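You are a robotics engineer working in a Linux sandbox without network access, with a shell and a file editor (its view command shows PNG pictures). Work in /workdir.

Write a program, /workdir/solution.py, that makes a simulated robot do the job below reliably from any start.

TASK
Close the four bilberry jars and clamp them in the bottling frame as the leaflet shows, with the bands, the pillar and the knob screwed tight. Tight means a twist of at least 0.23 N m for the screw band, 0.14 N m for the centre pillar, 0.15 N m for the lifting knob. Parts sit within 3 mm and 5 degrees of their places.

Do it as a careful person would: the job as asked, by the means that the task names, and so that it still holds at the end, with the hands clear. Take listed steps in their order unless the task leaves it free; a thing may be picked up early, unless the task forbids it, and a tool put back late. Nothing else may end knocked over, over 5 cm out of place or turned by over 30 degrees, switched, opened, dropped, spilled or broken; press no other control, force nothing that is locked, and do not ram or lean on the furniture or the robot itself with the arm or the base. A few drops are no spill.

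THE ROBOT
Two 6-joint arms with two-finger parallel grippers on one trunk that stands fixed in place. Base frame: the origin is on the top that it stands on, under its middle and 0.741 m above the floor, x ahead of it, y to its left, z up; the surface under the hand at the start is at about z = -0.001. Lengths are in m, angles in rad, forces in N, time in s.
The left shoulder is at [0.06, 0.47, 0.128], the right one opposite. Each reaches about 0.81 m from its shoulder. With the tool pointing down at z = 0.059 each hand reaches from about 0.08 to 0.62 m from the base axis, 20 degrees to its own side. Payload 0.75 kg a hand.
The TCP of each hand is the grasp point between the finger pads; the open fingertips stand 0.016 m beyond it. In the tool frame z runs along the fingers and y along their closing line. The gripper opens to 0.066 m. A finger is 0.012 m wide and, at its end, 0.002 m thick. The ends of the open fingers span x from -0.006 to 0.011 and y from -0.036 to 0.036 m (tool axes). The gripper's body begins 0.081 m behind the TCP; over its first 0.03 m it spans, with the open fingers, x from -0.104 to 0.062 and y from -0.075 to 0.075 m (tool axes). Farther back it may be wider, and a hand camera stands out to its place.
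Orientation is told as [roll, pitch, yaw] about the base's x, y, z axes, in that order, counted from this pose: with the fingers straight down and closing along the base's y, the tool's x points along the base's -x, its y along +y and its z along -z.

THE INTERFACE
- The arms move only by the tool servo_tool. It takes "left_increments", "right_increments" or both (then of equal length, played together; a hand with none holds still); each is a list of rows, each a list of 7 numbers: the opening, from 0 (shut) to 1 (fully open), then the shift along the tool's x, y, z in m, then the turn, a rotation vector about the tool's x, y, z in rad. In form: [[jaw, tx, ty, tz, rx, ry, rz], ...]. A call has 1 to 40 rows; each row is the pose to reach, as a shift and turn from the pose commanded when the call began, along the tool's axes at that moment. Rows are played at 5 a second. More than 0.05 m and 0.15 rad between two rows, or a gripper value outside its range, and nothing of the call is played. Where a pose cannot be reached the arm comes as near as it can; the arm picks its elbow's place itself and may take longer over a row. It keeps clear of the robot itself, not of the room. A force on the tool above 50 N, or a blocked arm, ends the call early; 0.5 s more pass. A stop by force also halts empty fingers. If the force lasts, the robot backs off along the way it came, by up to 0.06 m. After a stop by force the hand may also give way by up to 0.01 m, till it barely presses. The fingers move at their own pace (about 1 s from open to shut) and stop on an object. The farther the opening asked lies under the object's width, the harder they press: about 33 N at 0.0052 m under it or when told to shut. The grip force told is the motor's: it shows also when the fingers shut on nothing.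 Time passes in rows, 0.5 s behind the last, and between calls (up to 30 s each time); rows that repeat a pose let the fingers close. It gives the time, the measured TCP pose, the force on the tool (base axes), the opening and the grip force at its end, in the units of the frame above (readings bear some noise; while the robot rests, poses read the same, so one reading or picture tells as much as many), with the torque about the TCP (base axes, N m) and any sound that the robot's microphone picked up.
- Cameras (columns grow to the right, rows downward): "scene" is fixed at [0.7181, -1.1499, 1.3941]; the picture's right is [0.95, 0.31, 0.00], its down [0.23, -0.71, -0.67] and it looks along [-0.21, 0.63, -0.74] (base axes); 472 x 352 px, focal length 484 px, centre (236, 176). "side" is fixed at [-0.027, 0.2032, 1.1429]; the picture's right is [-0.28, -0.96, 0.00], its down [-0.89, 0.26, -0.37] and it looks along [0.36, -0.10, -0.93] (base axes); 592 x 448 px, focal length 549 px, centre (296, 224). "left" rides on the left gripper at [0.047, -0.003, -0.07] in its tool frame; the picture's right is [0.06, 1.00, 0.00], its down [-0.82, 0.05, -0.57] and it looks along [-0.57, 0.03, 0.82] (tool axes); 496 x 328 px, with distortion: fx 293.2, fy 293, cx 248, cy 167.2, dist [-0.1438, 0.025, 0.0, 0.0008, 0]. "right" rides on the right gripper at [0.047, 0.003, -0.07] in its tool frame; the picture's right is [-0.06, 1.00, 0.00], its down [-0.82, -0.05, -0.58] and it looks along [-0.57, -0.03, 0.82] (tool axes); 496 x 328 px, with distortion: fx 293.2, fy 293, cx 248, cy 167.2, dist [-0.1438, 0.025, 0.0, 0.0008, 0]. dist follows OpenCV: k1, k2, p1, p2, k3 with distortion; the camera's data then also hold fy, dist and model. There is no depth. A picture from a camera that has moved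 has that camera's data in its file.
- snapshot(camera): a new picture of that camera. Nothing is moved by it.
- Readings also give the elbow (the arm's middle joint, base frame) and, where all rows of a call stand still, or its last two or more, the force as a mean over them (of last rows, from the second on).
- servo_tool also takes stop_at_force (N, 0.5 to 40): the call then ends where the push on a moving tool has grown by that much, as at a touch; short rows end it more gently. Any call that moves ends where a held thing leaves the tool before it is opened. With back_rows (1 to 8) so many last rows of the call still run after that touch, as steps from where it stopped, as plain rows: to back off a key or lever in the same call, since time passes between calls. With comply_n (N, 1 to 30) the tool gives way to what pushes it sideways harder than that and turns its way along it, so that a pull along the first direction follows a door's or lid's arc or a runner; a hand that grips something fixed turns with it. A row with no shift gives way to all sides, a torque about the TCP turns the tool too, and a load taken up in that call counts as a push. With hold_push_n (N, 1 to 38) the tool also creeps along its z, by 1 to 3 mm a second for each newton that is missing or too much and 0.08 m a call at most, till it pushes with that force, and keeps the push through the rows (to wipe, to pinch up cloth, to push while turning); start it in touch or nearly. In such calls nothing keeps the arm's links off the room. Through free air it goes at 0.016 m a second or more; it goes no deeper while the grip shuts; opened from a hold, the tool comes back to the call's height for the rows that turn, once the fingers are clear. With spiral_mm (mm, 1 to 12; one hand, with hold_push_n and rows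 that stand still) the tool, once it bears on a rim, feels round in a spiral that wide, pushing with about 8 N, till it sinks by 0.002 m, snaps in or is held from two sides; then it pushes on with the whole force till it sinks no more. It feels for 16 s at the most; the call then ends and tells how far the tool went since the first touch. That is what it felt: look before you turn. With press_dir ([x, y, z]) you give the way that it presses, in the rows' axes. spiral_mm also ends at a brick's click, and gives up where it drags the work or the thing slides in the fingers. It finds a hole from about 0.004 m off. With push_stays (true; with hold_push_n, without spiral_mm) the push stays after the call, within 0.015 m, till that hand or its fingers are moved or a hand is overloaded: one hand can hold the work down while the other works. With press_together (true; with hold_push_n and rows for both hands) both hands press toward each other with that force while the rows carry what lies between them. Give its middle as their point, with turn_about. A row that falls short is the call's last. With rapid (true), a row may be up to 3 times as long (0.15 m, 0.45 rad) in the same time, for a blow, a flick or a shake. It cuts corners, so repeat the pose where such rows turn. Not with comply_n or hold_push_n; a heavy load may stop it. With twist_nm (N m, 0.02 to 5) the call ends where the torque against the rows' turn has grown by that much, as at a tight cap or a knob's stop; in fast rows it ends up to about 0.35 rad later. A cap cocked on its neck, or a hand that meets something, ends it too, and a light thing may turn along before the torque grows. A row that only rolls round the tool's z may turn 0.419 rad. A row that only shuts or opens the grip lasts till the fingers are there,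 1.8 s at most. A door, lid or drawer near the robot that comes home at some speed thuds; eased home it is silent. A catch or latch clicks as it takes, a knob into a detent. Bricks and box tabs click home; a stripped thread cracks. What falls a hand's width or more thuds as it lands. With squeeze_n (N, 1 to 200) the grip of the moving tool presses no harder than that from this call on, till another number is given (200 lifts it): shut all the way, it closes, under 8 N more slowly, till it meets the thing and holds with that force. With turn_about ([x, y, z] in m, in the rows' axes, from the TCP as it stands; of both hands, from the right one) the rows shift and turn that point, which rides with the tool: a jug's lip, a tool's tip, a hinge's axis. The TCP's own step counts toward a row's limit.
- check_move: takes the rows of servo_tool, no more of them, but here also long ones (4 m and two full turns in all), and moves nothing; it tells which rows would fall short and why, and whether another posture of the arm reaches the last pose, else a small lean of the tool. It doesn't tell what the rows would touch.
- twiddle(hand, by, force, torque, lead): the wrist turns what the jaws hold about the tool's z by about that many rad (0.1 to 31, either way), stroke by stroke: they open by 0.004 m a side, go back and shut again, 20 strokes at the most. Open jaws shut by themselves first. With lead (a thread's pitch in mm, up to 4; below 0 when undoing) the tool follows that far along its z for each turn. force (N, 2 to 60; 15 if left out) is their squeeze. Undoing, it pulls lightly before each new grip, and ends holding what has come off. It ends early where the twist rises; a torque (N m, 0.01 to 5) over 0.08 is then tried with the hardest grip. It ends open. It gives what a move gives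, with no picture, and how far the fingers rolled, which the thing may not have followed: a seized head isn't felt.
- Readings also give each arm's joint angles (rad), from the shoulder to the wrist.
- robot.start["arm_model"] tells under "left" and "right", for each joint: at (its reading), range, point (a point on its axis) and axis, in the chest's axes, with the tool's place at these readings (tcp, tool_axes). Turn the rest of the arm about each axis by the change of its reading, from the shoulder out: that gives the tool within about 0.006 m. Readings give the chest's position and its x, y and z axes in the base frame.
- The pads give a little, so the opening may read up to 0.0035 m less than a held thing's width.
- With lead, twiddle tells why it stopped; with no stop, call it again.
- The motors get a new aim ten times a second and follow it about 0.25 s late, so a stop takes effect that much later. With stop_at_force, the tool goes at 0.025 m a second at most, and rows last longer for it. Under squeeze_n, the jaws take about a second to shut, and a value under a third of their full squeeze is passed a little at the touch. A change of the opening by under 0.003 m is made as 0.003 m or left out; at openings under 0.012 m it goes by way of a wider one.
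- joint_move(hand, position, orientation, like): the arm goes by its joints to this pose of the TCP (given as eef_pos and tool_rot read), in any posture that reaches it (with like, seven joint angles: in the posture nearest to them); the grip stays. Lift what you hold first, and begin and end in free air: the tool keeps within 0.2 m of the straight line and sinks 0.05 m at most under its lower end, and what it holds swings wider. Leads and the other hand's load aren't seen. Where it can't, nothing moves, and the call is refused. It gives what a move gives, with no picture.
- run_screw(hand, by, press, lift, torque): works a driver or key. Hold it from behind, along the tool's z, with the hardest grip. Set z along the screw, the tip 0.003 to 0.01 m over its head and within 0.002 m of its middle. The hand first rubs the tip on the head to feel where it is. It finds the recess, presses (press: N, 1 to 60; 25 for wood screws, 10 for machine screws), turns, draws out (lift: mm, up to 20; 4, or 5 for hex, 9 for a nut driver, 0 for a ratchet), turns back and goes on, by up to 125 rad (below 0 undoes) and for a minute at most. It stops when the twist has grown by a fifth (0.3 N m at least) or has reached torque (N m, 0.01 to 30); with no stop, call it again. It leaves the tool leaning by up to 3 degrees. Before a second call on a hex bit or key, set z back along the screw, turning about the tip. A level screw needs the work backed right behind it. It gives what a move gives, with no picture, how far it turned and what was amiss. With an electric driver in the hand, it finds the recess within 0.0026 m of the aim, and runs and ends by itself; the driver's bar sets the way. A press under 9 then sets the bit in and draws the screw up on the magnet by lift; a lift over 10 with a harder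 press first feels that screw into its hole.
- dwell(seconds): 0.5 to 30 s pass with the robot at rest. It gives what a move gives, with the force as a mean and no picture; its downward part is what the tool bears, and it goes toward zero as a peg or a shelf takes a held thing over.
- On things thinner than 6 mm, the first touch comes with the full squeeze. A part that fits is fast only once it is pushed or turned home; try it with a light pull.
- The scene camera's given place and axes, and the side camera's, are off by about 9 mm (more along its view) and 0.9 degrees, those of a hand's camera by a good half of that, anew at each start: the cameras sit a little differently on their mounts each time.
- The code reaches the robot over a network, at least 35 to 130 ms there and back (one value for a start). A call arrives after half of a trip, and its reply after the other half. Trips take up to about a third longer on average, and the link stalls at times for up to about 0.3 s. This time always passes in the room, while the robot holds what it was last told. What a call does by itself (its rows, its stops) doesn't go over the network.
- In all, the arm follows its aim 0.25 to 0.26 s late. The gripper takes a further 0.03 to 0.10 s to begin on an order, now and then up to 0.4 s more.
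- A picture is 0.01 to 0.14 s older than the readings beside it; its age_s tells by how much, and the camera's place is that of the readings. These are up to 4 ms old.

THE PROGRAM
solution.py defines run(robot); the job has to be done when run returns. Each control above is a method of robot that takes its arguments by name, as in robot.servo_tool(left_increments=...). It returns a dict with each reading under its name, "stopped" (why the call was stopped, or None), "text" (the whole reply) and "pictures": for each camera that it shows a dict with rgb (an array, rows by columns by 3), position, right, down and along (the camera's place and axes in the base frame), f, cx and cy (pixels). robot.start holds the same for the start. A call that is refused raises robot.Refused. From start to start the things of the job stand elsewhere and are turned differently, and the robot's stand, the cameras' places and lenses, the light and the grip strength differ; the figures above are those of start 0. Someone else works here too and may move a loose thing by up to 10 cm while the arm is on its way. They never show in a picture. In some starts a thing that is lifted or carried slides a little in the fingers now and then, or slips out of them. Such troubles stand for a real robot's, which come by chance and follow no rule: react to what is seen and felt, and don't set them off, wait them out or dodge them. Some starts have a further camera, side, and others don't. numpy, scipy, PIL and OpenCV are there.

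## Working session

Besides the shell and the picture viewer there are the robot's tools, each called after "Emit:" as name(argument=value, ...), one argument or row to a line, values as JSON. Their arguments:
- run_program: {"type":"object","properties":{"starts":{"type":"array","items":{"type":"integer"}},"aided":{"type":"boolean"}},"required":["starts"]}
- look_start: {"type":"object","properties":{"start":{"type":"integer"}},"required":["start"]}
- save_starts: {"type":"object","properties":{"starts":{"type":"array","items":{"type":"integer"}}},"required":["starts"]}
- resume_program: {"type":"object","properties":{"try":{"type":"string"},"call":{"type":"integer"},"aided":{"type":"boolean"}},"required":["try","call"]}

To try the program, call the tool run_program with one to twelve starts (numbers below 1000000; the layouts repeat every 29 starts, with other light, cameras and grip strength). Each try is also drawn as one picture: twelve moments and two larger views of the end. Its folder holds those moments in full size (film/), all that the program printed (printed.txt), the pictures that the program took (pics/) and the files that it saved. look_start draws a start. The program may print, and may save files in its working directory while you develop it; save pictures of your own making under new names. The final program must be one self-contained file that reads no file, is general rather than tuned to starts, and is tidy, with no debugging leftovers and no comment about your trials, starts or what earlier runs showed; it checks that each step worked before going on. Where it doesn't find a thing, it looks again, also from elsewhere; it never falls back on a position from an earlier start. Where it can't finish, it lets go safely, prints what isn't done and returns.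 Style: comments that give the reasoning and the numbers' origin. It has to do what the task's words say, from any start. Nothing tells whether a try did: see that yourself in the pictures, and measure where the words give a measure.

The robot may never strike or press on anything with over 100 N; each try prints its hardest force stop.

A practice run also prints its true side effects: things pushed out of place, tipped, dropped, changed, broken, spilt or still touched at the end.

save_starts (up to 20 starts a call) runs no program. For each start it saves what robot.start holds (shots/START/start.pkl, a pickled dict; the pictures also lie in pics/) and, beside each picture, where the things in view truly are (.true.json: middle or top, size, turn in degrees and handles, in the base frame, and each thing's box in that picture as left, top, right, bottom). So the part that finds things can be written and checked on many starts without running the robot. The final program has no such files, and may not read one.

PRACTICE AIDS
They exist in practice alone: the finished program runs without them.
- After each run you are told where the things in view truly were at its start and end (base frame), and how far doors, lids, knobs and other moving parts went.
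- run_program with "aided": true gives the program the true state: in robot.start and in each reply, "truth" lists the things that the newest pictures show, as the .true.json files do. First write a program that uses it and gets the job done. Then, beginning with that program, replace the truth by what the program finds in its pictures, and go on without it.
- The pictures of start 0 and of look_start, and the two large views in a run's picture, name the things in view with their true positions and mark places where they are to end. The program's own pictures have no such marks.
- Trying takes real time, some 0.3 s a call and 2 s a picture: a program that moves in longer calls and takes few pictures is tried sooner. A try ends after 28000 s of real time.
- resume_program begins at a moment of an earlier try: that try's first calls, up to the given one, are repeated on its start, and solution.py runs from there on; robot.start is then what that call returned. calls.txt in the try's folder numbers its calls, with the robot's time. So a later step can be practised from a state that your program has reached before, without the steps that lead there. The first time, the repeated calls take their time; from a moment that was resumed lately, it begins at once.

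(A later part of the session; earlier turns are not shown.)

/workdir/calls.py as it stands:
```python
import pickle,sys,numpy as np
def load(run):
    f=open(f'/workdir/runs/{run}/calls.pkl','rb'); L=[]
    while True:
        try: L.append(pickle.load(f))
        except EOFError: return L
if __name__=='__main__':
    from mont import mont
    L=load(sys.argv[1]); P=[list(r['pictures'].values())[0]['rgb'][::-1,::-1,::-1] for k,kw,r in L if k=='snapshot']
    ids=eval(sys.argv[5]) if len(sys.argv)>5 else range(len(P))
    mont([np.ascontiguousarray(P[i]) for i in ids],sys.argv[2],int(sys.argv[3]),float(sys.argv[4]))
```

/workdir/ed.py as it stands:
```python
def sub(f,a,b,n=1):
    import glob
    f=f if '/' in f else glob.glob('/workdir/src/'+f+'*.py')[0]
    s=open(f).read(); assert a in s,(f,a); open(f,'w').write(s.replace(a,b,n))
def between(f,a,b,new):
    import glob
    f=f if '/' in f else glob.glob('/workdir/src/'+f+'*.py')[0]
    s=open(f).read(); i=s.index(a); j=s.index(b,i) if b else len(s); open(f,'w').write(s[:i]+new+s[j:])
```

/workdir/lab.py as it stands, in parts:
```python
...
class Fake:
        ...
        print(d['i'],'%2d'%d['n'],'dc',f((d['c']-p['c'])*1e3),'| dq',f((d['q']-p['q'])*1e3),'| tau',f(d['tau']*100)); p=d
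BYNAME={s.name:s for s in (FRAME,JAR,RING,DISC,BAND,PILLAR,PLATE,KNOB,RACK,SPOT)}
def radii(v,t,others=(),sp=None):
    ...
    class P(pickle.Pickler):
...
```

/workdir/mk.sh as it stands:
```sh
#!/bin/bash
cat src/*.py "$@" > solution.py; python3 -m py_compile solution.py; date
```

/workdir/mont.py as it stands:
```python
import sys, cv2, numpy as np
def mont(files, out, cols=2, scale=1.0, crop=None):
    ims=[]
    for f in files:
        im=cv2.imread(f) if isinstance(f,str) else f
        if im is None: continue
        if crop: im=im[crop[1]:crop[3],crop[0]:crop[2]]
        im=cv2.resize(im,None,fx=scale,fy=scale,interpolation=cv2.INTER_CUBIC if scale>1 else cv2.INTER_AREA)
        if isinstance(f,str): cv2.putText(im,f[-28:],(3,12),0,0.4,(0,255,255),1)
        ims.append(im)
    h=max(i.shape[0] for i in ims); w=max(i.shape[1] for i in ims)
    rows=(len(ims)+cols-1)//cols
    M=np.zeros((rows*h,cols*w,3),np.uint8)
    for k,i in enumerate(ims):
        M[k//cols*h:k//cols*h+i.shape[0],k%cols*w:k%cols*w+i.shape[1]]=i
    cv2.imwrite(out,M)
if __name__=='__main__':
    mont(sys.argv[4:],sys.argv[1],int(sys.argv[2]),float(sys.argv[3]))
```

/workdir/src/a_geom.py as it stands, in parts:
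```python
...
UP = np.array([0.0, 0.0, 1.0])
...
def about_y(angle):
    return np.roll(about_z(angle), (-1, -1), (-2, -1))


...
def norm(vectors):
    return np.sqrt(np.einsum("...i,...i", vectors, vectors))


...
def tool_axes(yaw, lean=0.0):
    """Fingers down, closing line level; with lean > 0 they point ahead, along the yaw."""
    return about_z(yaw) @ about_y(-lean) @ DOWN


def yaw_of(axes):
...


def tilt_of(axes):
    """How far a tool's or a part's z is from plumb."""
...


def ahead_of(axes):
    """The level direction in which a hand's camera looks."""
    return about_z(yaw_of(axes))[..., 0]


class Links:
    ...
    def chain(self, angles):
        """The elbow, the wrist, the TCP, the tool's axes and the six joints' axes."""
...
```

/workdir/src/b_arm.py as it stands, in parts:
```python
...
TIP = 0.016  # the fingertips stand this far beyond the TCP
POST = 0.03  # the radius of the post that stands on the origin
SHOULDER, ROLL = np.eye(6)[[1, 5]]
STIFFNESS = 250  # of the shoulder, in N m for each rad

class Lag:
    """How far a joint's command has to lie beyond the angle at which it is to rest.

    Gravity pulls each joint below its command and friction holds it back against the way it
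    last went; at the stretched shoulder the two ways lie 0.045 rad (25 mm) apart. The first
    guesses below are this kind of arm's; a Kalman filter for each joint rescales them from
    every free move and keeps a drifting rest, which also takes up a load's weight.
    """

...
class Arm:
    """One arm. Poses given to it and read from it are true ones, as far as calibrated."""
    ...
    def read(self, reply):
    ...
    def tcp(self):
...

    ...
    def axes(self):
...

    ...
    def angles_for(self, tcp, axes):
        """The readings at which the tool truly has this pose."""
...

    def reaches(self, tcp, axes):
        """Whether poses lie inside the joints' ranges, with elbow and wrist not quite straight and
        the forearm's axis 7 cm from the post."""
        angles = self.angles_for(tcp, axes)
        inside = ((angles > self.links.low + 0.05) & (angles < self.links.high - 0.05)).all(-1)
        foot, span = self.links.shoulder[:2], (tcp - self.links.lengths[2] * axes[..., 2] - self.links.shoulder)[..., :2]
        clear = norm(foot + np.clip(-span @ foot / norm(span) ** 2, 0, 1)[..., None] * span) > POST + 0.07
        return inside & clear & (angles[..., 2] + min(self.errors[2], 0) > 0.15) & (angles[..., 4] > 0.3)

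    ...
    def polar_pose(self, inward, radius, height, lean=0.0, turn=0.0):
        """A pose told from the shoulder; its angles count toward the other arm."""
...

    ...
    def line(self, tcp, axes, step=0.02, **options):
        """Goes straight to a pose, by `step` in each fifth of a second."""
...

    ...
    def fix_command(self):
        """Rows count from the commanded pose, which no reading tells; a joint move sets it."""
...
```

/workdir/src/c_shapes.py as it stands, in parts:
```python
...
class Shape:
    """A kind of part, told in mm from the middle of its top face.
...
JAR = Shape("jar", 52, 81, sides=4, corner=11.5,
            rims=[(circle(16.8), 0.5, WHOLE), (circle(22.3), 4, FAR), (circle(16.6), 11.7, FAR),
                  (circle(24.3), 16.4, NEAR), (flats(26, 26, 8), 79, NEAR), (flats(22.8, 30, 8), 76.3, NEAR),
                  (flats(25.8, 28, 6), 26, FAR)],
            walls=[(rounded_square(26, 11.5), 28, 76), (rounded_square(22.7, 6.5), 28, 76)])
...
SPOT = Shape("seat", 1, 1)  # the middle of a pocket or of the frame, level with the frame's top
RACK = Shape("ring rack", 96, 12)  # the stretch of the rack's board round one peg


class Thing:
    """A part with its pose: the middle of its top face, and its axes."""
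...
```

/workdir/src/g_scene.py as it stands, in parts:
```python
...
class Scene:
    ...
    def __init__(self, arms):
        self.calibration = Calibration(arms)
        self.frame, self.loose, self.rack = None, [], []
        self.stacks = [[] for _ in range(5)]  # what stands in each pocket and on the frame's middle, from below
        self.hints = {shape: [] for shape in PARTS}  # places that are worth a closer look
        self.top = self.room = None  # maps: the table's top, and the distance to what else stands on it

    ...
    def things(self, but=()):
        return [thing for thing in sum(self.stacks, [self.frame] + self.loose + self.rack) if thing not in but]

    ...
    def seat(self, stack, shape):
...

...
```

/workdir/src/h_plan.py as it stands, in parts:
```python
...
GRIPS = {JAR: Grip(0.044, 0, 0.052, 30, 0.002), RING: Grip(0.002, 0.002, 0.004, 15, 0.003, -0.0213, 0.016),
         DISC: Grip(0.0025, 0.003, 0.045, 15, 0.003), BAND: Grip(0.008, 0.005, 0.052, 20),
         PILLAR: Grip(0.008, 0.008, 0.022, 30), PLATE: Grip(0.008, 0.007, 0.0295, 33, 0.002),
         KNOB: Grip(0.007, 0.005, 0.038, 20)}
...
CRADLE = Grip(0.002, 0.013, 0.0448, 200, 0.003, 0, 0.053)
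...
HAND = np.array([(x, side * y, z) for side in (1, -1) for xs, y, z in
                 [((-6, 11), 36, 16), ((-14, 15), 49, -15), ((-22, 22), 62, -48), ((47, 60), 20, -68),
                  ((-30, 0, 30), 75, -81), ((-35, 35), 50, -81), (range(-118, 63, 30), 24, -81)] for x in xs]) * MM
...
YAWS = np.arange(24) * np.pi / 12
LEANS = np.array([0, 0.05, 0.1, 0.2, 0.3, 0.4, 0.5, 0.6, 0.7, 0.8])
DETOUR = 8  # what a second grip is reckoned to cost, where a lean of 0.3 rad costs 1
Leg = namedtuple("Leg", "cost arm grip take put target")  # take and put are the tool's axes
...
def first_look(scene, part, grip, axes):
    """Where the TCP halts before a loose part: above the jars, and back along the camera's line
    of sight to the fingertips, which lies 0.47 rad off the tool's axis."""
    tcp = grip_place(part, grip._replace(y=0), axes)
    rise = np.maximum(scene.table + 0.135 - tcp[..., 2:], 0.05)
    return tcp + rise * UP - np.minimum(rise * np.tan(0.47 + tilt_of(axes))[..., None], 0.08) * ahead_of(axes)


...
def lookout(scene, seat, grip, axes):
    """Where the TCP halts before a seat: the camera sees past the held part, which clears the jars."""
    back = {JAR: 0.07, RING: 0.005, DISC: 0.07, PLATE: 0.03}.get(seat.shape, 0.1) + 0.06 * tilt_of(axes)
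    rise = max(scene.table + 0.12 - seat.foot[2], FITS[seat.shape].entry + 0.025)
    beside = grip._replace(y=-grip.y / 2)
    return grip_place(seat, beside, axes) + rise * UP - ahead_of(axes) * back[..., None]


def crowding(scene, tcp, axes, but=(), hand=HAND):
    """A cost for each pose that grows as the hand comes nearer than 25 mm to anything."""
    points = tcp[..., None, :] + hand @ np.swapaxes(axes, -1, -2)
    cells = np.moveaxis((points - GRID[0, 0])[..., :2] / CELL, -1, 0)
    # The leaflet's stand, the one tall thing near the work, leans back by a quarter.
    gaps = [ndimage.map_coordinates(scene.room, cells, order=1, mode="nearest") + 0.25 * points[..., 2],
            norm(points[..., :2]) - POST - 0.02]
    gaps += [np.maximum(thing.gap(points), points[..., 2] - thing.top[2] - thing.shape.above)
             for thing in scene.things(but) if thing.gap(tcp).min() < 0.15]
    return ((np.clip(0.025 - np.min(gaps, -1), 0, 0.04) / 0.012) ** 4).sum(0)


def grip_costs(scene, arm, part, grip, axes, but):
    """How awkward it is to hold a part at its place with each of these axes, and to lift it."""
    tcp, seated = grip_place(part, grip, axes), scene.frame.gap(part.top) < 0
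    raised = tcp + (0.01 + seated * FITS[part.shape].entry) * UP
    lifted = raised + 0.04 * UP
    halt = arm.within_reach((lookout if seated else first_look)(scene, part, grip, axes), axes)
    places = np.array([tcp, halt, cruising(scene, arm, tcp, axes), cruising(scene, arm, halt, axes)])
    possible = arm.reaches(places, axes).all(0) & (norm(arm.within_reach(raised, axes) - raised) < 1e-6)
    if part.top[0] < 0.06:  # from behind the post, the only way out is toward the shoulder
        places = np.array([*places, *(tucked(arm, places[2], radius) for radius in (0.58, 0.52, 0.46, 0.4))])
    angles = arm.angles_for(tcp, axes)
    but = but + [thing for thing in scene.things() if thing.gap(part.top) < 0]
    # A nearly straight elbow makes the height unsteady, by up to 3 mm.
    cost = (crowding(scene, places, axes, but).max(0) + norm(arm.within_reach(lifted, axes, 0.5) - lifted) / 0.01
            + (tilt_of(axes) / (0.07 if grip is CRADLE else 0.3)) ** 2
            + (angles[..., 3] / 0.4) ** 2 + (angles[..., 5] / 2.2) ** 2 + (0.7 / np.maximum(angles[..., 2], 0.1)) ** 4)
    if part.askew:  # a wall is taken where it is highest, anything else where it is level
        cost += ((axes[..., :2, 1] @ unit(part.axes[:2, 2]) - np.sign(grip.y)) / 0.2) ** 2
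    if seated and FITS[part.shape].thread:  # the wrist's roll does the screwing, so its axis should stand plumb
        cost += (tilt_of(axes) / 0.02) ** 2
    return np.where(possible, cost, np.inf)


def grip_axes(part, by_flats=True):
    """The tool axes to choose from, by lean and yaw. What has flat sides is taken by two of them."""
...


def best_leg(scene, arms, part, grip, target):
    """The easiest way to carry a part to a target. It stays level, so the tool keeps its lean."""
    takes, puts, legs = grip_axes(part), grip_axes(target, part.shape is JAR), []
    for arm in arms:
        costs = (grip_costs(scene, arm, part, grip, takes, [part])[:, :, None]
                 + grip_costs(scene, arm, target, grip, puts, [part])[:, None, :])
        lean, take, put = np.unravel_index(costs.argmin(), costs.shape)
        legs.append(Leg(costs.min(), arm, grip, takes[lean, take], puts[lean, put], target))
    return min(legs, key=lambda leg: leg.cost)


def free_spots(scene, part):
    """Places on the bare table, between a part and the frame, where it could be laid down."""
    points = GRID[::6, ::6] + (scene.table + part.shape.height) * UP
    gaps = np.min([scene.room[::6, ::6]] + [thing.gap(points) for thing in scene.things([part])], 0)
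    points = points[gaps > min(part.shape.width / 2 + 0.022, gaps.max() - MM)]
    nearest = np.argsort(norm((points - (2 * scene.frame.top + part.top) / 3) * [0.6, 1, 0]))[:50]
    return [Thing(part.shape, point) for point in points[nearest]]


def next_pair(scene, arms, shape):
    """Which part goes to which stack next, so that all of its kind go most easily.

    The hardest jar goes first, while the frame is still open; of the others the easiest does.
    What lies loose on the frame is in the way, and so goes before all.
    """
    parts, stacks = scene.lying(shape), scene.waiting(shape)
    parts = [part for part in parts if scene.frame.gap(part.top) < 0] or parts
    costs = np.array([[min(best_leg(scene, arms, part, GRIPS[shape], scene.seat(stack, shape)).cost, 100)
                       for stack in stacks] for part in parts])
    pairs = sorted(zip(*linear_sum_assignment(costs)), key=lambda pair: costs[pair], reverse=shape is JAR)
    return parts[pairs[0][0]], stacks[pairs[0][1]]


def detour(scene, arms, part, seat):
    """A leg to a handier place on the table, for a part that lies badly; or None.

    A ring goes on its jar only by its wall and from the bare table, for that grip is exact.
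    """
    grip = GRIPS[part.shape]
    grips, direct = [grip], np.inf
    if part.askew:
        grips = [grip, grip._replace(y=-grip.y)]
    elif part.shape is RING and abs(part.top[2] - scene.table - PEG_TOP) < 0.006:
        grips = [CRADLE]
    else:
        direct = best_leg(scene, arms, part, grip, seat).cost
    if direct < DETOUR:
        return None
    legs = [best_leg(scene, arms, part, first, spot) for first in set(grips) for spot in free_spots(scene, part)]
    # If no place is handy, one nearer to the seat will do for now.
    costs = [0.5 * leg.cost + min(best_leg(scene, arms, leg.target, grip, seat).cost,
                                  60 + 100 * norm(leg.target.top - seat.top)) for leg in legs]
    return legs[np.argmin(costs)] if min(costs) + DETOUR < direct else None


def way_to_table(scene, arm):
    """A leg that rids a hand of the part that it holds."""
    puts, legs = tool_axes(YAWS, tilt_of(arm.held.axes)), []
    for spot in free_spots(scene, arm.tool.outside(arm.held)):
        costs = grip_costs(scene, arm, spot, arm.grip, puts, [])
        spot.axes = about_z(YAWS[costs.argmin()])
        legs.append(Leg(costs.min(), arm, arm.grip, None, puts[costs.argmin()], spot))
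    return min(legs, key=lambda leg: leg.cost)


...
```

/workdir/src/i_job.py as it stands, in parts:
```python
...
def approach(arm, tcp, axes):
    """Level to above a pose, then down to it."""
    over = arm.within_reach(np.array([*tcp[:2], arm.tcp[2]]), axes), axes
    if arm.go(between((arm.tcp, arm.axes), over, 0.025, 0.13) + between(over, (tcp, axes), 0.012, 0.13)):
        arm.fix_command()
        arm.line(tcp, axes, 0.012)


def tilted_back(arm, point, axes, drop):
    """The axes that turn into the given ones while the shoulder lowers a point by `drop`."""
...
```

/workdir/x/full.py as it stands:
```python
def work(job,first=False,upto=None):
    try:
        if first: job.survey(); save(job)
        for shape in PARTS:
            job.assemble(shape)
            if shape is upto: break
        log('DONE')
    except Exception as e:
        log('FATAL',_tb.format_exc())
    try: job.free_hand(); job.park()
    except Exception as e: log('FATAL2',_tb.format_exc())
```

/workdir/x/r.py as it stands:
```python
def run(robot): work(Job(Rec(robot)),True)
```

```bash
cd /workdir && grep -E "^ (8[3-9]|9[0-9]) " runs/041_start85/log.txt | grep -v found | sed 's/  */ /g; s/left hand out of reach, approached as far as the arm can//' | cut -c1-200; cat > /tmp/a.py <<'E'
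from lab import *
np.set_printoptions(precision=2)
L=load('041_start85'); a=Arm(Fake(L[0][2]),'left'); print(a.links.low,a.links.high,a.links.lengths)
for i in (86,93,94):
    a.read(L[i][2]); P=a.tcp+HAND@a.axes.T; r=norm((P-a.links.shoulder)[:,:2]); j=r.argmin(); print(a.angles,yaw_of(a.axes),HAND[j],r[j],P[j])
for r in (.13,.15,.17,.2):
  print(r,[int(a.reaches(a.polar_pose(.5,r,.053)[0],tool_axes(YAWS,l)).sum()) for l in (-.4,-.2,0,.2,.4,.6)],[int(a.reaches(a.polar_pose(.5,r,.21)[0],tool_axes(YAWS,l)).sum()) for l in (-.4,-.2,0,.2,.4,.6)])
E
python3 - < /tmp/a.py
```

```text
 83 SEE 1 take jar sup 0.64 seen 1.00 d [-0.89 0.47 1.97] [-20.17 0.06 -48.17]
 85 SEE 2 take jar sup 0.69 seen 0.68 d [ 1.47 -1.06 -0.92] [ -5.64 0. -13.49]
 86 [servo_tool] : row 6 (row 6: the arm would meet the robot's body; short by 0.005 m and 0.0 rad) 
 86 centre [-15.71 -4.9 ]
 87 centre [3.19 1.7 ]
 88 centre [-1.15 -0.45]
 89 centre [-0.19 0.31]
 90 lower 9 24.63 0
 91 lower 9 16.4 0
 92 lower 9 9.666 0
 93 [servo_tool] : row 2 (row 2: the arm would meet the robot's body; short by 0.004 m and 0.017 rad) 
 93 lower 9 9.666 0
 94 [servo_tool] : row 2 (row 2: the arm would meet the robot's body; short by 0.004 m and 0.017 rad) 
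 94 lower 9 9.666 0
 95 [servo_tool] : row 3 (row 3: the arm would meet the robot's body; short by 0.006 m and 0.035 rad) 
 95 lower 9 9.298 0
 96 [servo_tool] : row 3 (row 3: the arm would meet the robot's body; short by 0.007 m and 0.035 rad) 
 96 lower 9 9.3 0
 97 [servo_tool] : row 3 (row 3: the arm would meet the robot's body; short by 0.006 m and 0.035 rad) 
 97 lower 9 9.3 0
 98 [servo_tool] : row 2 (row 2: the arm would meet the robot's body; short by 0.004 m and 0.017 rad) 
 98 lower 9 9.3 0
 99 [servo_tool] : row 2 (row 2: the arm would meet the robot's body; short by 0.003 m and 0.017 rad) 
 99 lower 9 9.3 0
[-3.05 -1.62 -0.16 -3.05 -1.83 -3.05] [3.05 1.42 2.91 3.05 2.2  3.05] [0.31 0.3  0.2 ]
[ 0.19 -0.25  2.35 -0.29  1.3   2.38] -2.0790000000000006 [-0.03 -0.07 -0.08] 0.08149240788778961 [0.14 0.48 0.17]
[ 0.19 -0.08  2.35 -0.29  1.23  2.4 ] -2.0826488119941198 [-0.03 -0.07 -0.08] 0.09357761109514834 [0.15 0.48 0.15]
[ 0.19 -0.08  2.35 -0.29  1.23  2.4 ] -2.0826488119941198 [-0.03 -0.07 -0.08] 0.09357761109514834 [0.15 0.48 0.15]
0.13 [23, 23, 23, 23, 22, 21] [23, 23, 23, 23, 23, 22]
0.15 [23, 23, 23, 23, 22, 21] [23, 23, 23, 23, 23, 23]
0.17 [23, 23, 23, 23, 22, 21] [23, 23, 23, 23, 23, 23]
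0.2 [23, 23, 23, 23, 23, 21] [23, 23, 23, 23, 23, 23]
```

```bash
cd /workdir && python3 - <<'E'
from ed import *
sub('a','''def ahead_of(axes):''','''def lean_of(axes):
    return -np.arcsin(axes[..., 2, 0])


def ahead_of(axes):''')
sub('b','''POST = 0.03  # the radius of the post that stands on the origin
''','')
sub('b','''class Lag:''','''def gap_to_trunk(points):
    """The trunk is a tube, 5 cm thick, that leans back by 17 degrees from 9 cm over the origin."""
    return norm(np.cross(points - 0.09 * UP, about_y(-0.3)[:, 2])) - 0.025


class Lag:''')
between('b','        """Whether poses lie inside','        return inside & clear','''        """Whether poses lie inside the joints' ranges, with elbow and wrist not quite straight and
        the axes of forearm and hand 5 cm from the trunk."""
        angles = self.angles_for(tcp, axes)
        inside = ((angles > self.links.low + 0.05) & (angles < self.links.high - 0.05)).all(-1)
        elbow, wrist = self.links.chain(angles)[:2]
        clear = gap_to_trunk(np.array([*np.linspace(elbow, wrist, 6), (wrist + tcp) / 2])).min(0) > 0.05
''')
sub('h','norm(points[..., :2]) - POST - 0.02]','gap_to_trunk(points) - 0.012]')
sub('h','LEANS = np.array([0,','LEANS = np.array([-0.4, -0.3, -0.2, -0.1, 0,')
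sub('h','np.tan(0.47 + tilt_of(axes))','np.tan(0.47 + lean_of(axes))')
sub('h','0.06 * tilt_of(axes)','0.06 * lean_of(axes)')
sub('h','tool_axes(YAWS, tilt_of(arm.held.axes))','tool_axes(YAWS, lean_of(arm.held.axes.T))')
sub('h','+ (tilt_of(axes) / (0.07 if grip is CRADLE else 0.3)) ** 2','+ (lean_of(axes) / (0.07 if grip is CRADLE else 0.3)) ** 2 + (lean_of(axes) < -0.01)')
sub('c','''round one peg
''','''round one peg
ARM_BASE = [Shape("base plate", 212, 20, corner=2), Shape("waist", 186, 165)]
TRUNK_FOOT = Shape("trunk's foot", 106, 80)
''')
sub('g','''        self.frame, self.loose, self.rack = None, [], []
''','''        self.frame, self.loose, self.rack = None, [], []
        self.robot_parts = [Thing(shape, [*arm.links.shoulder[:2], shape.height]) for arm in arms for shape in ARM_BASE]
        self.robot_parts.append(Thing(TRUNK_FOOT, TRUNK_FOOT.height * UP))
''')
sub('g','''        return [thing for thing in sum(self.stacks, [self.frame] + self.loose + self.rack) if thing not in but]''','''        groups = [[self.frame], self.loose, self.rack, self.robot_parts, *self.stacks]
        return [thing for group in groups for thing in group if thing not in but]''')
# cheaper detours
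between('h','def best_leg','def free_spots','''def best_legs(scene, arms, parts, grip, targets):
    """The easiest way to carry each part to each target. It stays level, so the tool keeps its lean."""
    def options(things, by_flats):
        choices = [grip_axes(thing, by_flats) for thing in things]
        return [(thing, axes, np.array([grip_costs(scene, arm, thing, grip, axes) for arm in arms]))
                for thing, axes in zip(things, choices)]

    legs = []
    for (_, takes, take_costs), (target, puts, put_costs) in itertools.product(
            options(parts, True), options(targets, parts[0].shape is JAR)):
        costs = take_costs[..., :, None] + put_costs[..., None, :]
        arm, lean, take, put = np.unravel_index(costs.argmin(), costs.shape)
        legs.append(Leg(costs.min(), arms[arm], grip, takes[lean, take], puts[lean, put], target))
    return legs


def best_leg(scene, arms, part, grip, target):
    return best_legs(scene, arms, [part], grip, [target])[0]


''')
sub('h','def grip_costs(scene, arm, part, grip, axes, but):','def grip_costs(scene, arm, part, grip, axes):')
sub('h','    but = but + [thing for','    but = [thing for')
sub('h','arm.grip, puts, [])','arm.grip, puts)')
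between('h','    costs = np.array([[min(best_leg','    pairs = sorted','''    legs = best_legs(scene, arms, parts, GRIPS[shape], [scene.seat(stack, shape) for stack in stacks])
    costs = np.minimum([leg.cost for leg in legs], 100).reshape(len(parts), -1)
''')
between('h','    legs = [best_leg(scene, arms, part, first','    return legs[np.argmin','''    spots = free_spots(scene, part)
    legs = [leg for first in dict.fromkeys(grips) for leg in best_legs(scene, arms, [part], first, spots)]
    # If no place is handy, one nearer to the seat will do for now.
    costs = [0.5 * leg.cost + min(onward.cost, 60 + 100 * norm(leg.target.top - seat.top))
             for leg, onward in zip(legs, itertools.cycle(best_legs(scene, arms, spots, grip, [seat])))]
''')
E
grep -n "POST" src/*; rm /tmp/stock_*; sed -i 's/return .%s %d %s.%(run.split(.start.)\[1\],rows\[0\]/return "%s %d %s"%(run.split("start")[1],rows[0]/' /tmp/plan.py; (S="$(seq -s' ' 0 28)" OMP_NUM_THREADS=1 python3 - < /tmp/plan.py > /tmp/plan.txt 2>&1 &); sleep 500; cat /tmp/plan.txt
```

```text
multiprocessing.pool.RemoteTraceback: 
"""
Traceback (most recent call last):
  File "<stdin>", line 6, in f
  File "/workdir/lab.py", line 235, in stock
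    return U(open(f,'rb')).load()
           ~~~~~~~~~~~~~~~~~~~~^^
  File "/workdir/lab.py", line 227, in persistent_load
    def persistent_load(s,p): return None if p=='robot' else globals()[p[6:]] if p.startswith('class ') else BYNAME[p]
                                                                                                             ~~~~~~^^^
KeyError: 'base plate'
"""

The above exception was the direct cause of the following exception:

Traceback (most recent call last):
  File "<stdin>", line 30, in <module>
KeyError: 'base plate'
```

```bash
cd /workdir && sed -i 's/KNOB,RACK,SPOT)/KNOB,RACK,SPOT,*ARM_BASE,TRUNK_FOOT)/' lab.py x/dev.py; (S="$(seq -s' ' 0 28)" OMP_NUM_THREADS=1 python3 - < /tmp/plan.py > /tmp/plan.txt 2>&1; touch /tmp/done) & for i in $(seq 56); do sleep 10; [ -e /tmp/done ] && break; done; rm -f /tmp/done; cat /tmp/plan.txt
```

```text
2 1474 Dband Dllar Dknob
27 1565 Ddisc disc~:48/l0.4 discL!r0c41 discP!r0c14 Dband Dband Dband Dband Dllar
0 1334 band:31/l0.1 Dband Dband
1 1447 Dband Dband Dband
11 1372 ring~:25/l0.2 Dband Dband
14 1383 Dband band:15/l0.0 Dband
17 1458 Dband Dband
20 1345 Dband Dband
22 1428 disc:15/l0.7 Dband Dllar Dknob
25 1461 band:30/l0.1 Dband Dband Dknob
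26 1341 band:32/l0.1 Dband Dband
3 1212 Dband
```

```bash
cd /workdir && python3 - <<'E'
from ed import *
sub('i','''                arm.fix_command()
                return
''','''                arm.fix_command()
                return
            if "robot's body" in stopped and gap_to_trunk(arm.tcp) < 0.15:
                arm.line(arm.tcp + [0, np.copysign(0.02, arm.tcp[1]), 0], arm.axes)
''')
E
for i in $(seq 55); do sleep 10; [ -e /tmp/done ] && break; done; rm -f /tmp/done; tail -n +13 /tmp/plan.txt; ./mk.sh x/dev.py x/full.py x/r.py
```

```text
5 1640 Ddisc Dband Dband Dband Dband
8 1743 ring~:36/l0.2 Ddisc disc:15/l0.7 Dband Dband Dband Dllar Dknob
13 1343 Dband Dband Dllar
7 1348 Dband Dknob
4 1485 Dband Dband Dknob
6 1579 ring~:18/l0.1 Dband Dband Dband Dknob
9 1367 Dband Dband
10 1344 ring~:23/l0.2 Dband Dband
12 1483 Ddisc disc~:17/l0.3 Dband Dband Dknob
15 1631 ring~:29/l0.2 Dband Dband Dband band~:16/l0.7 Dband
16 1661 Ddisc Dband Dband Dband Dband
18 1361 Dband Dband
19 1406 ring~:23/l0.2 Dband Dband
21 1549 Ddisc Dband Dband Dband Dknob
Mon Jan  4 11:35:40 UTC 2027
```

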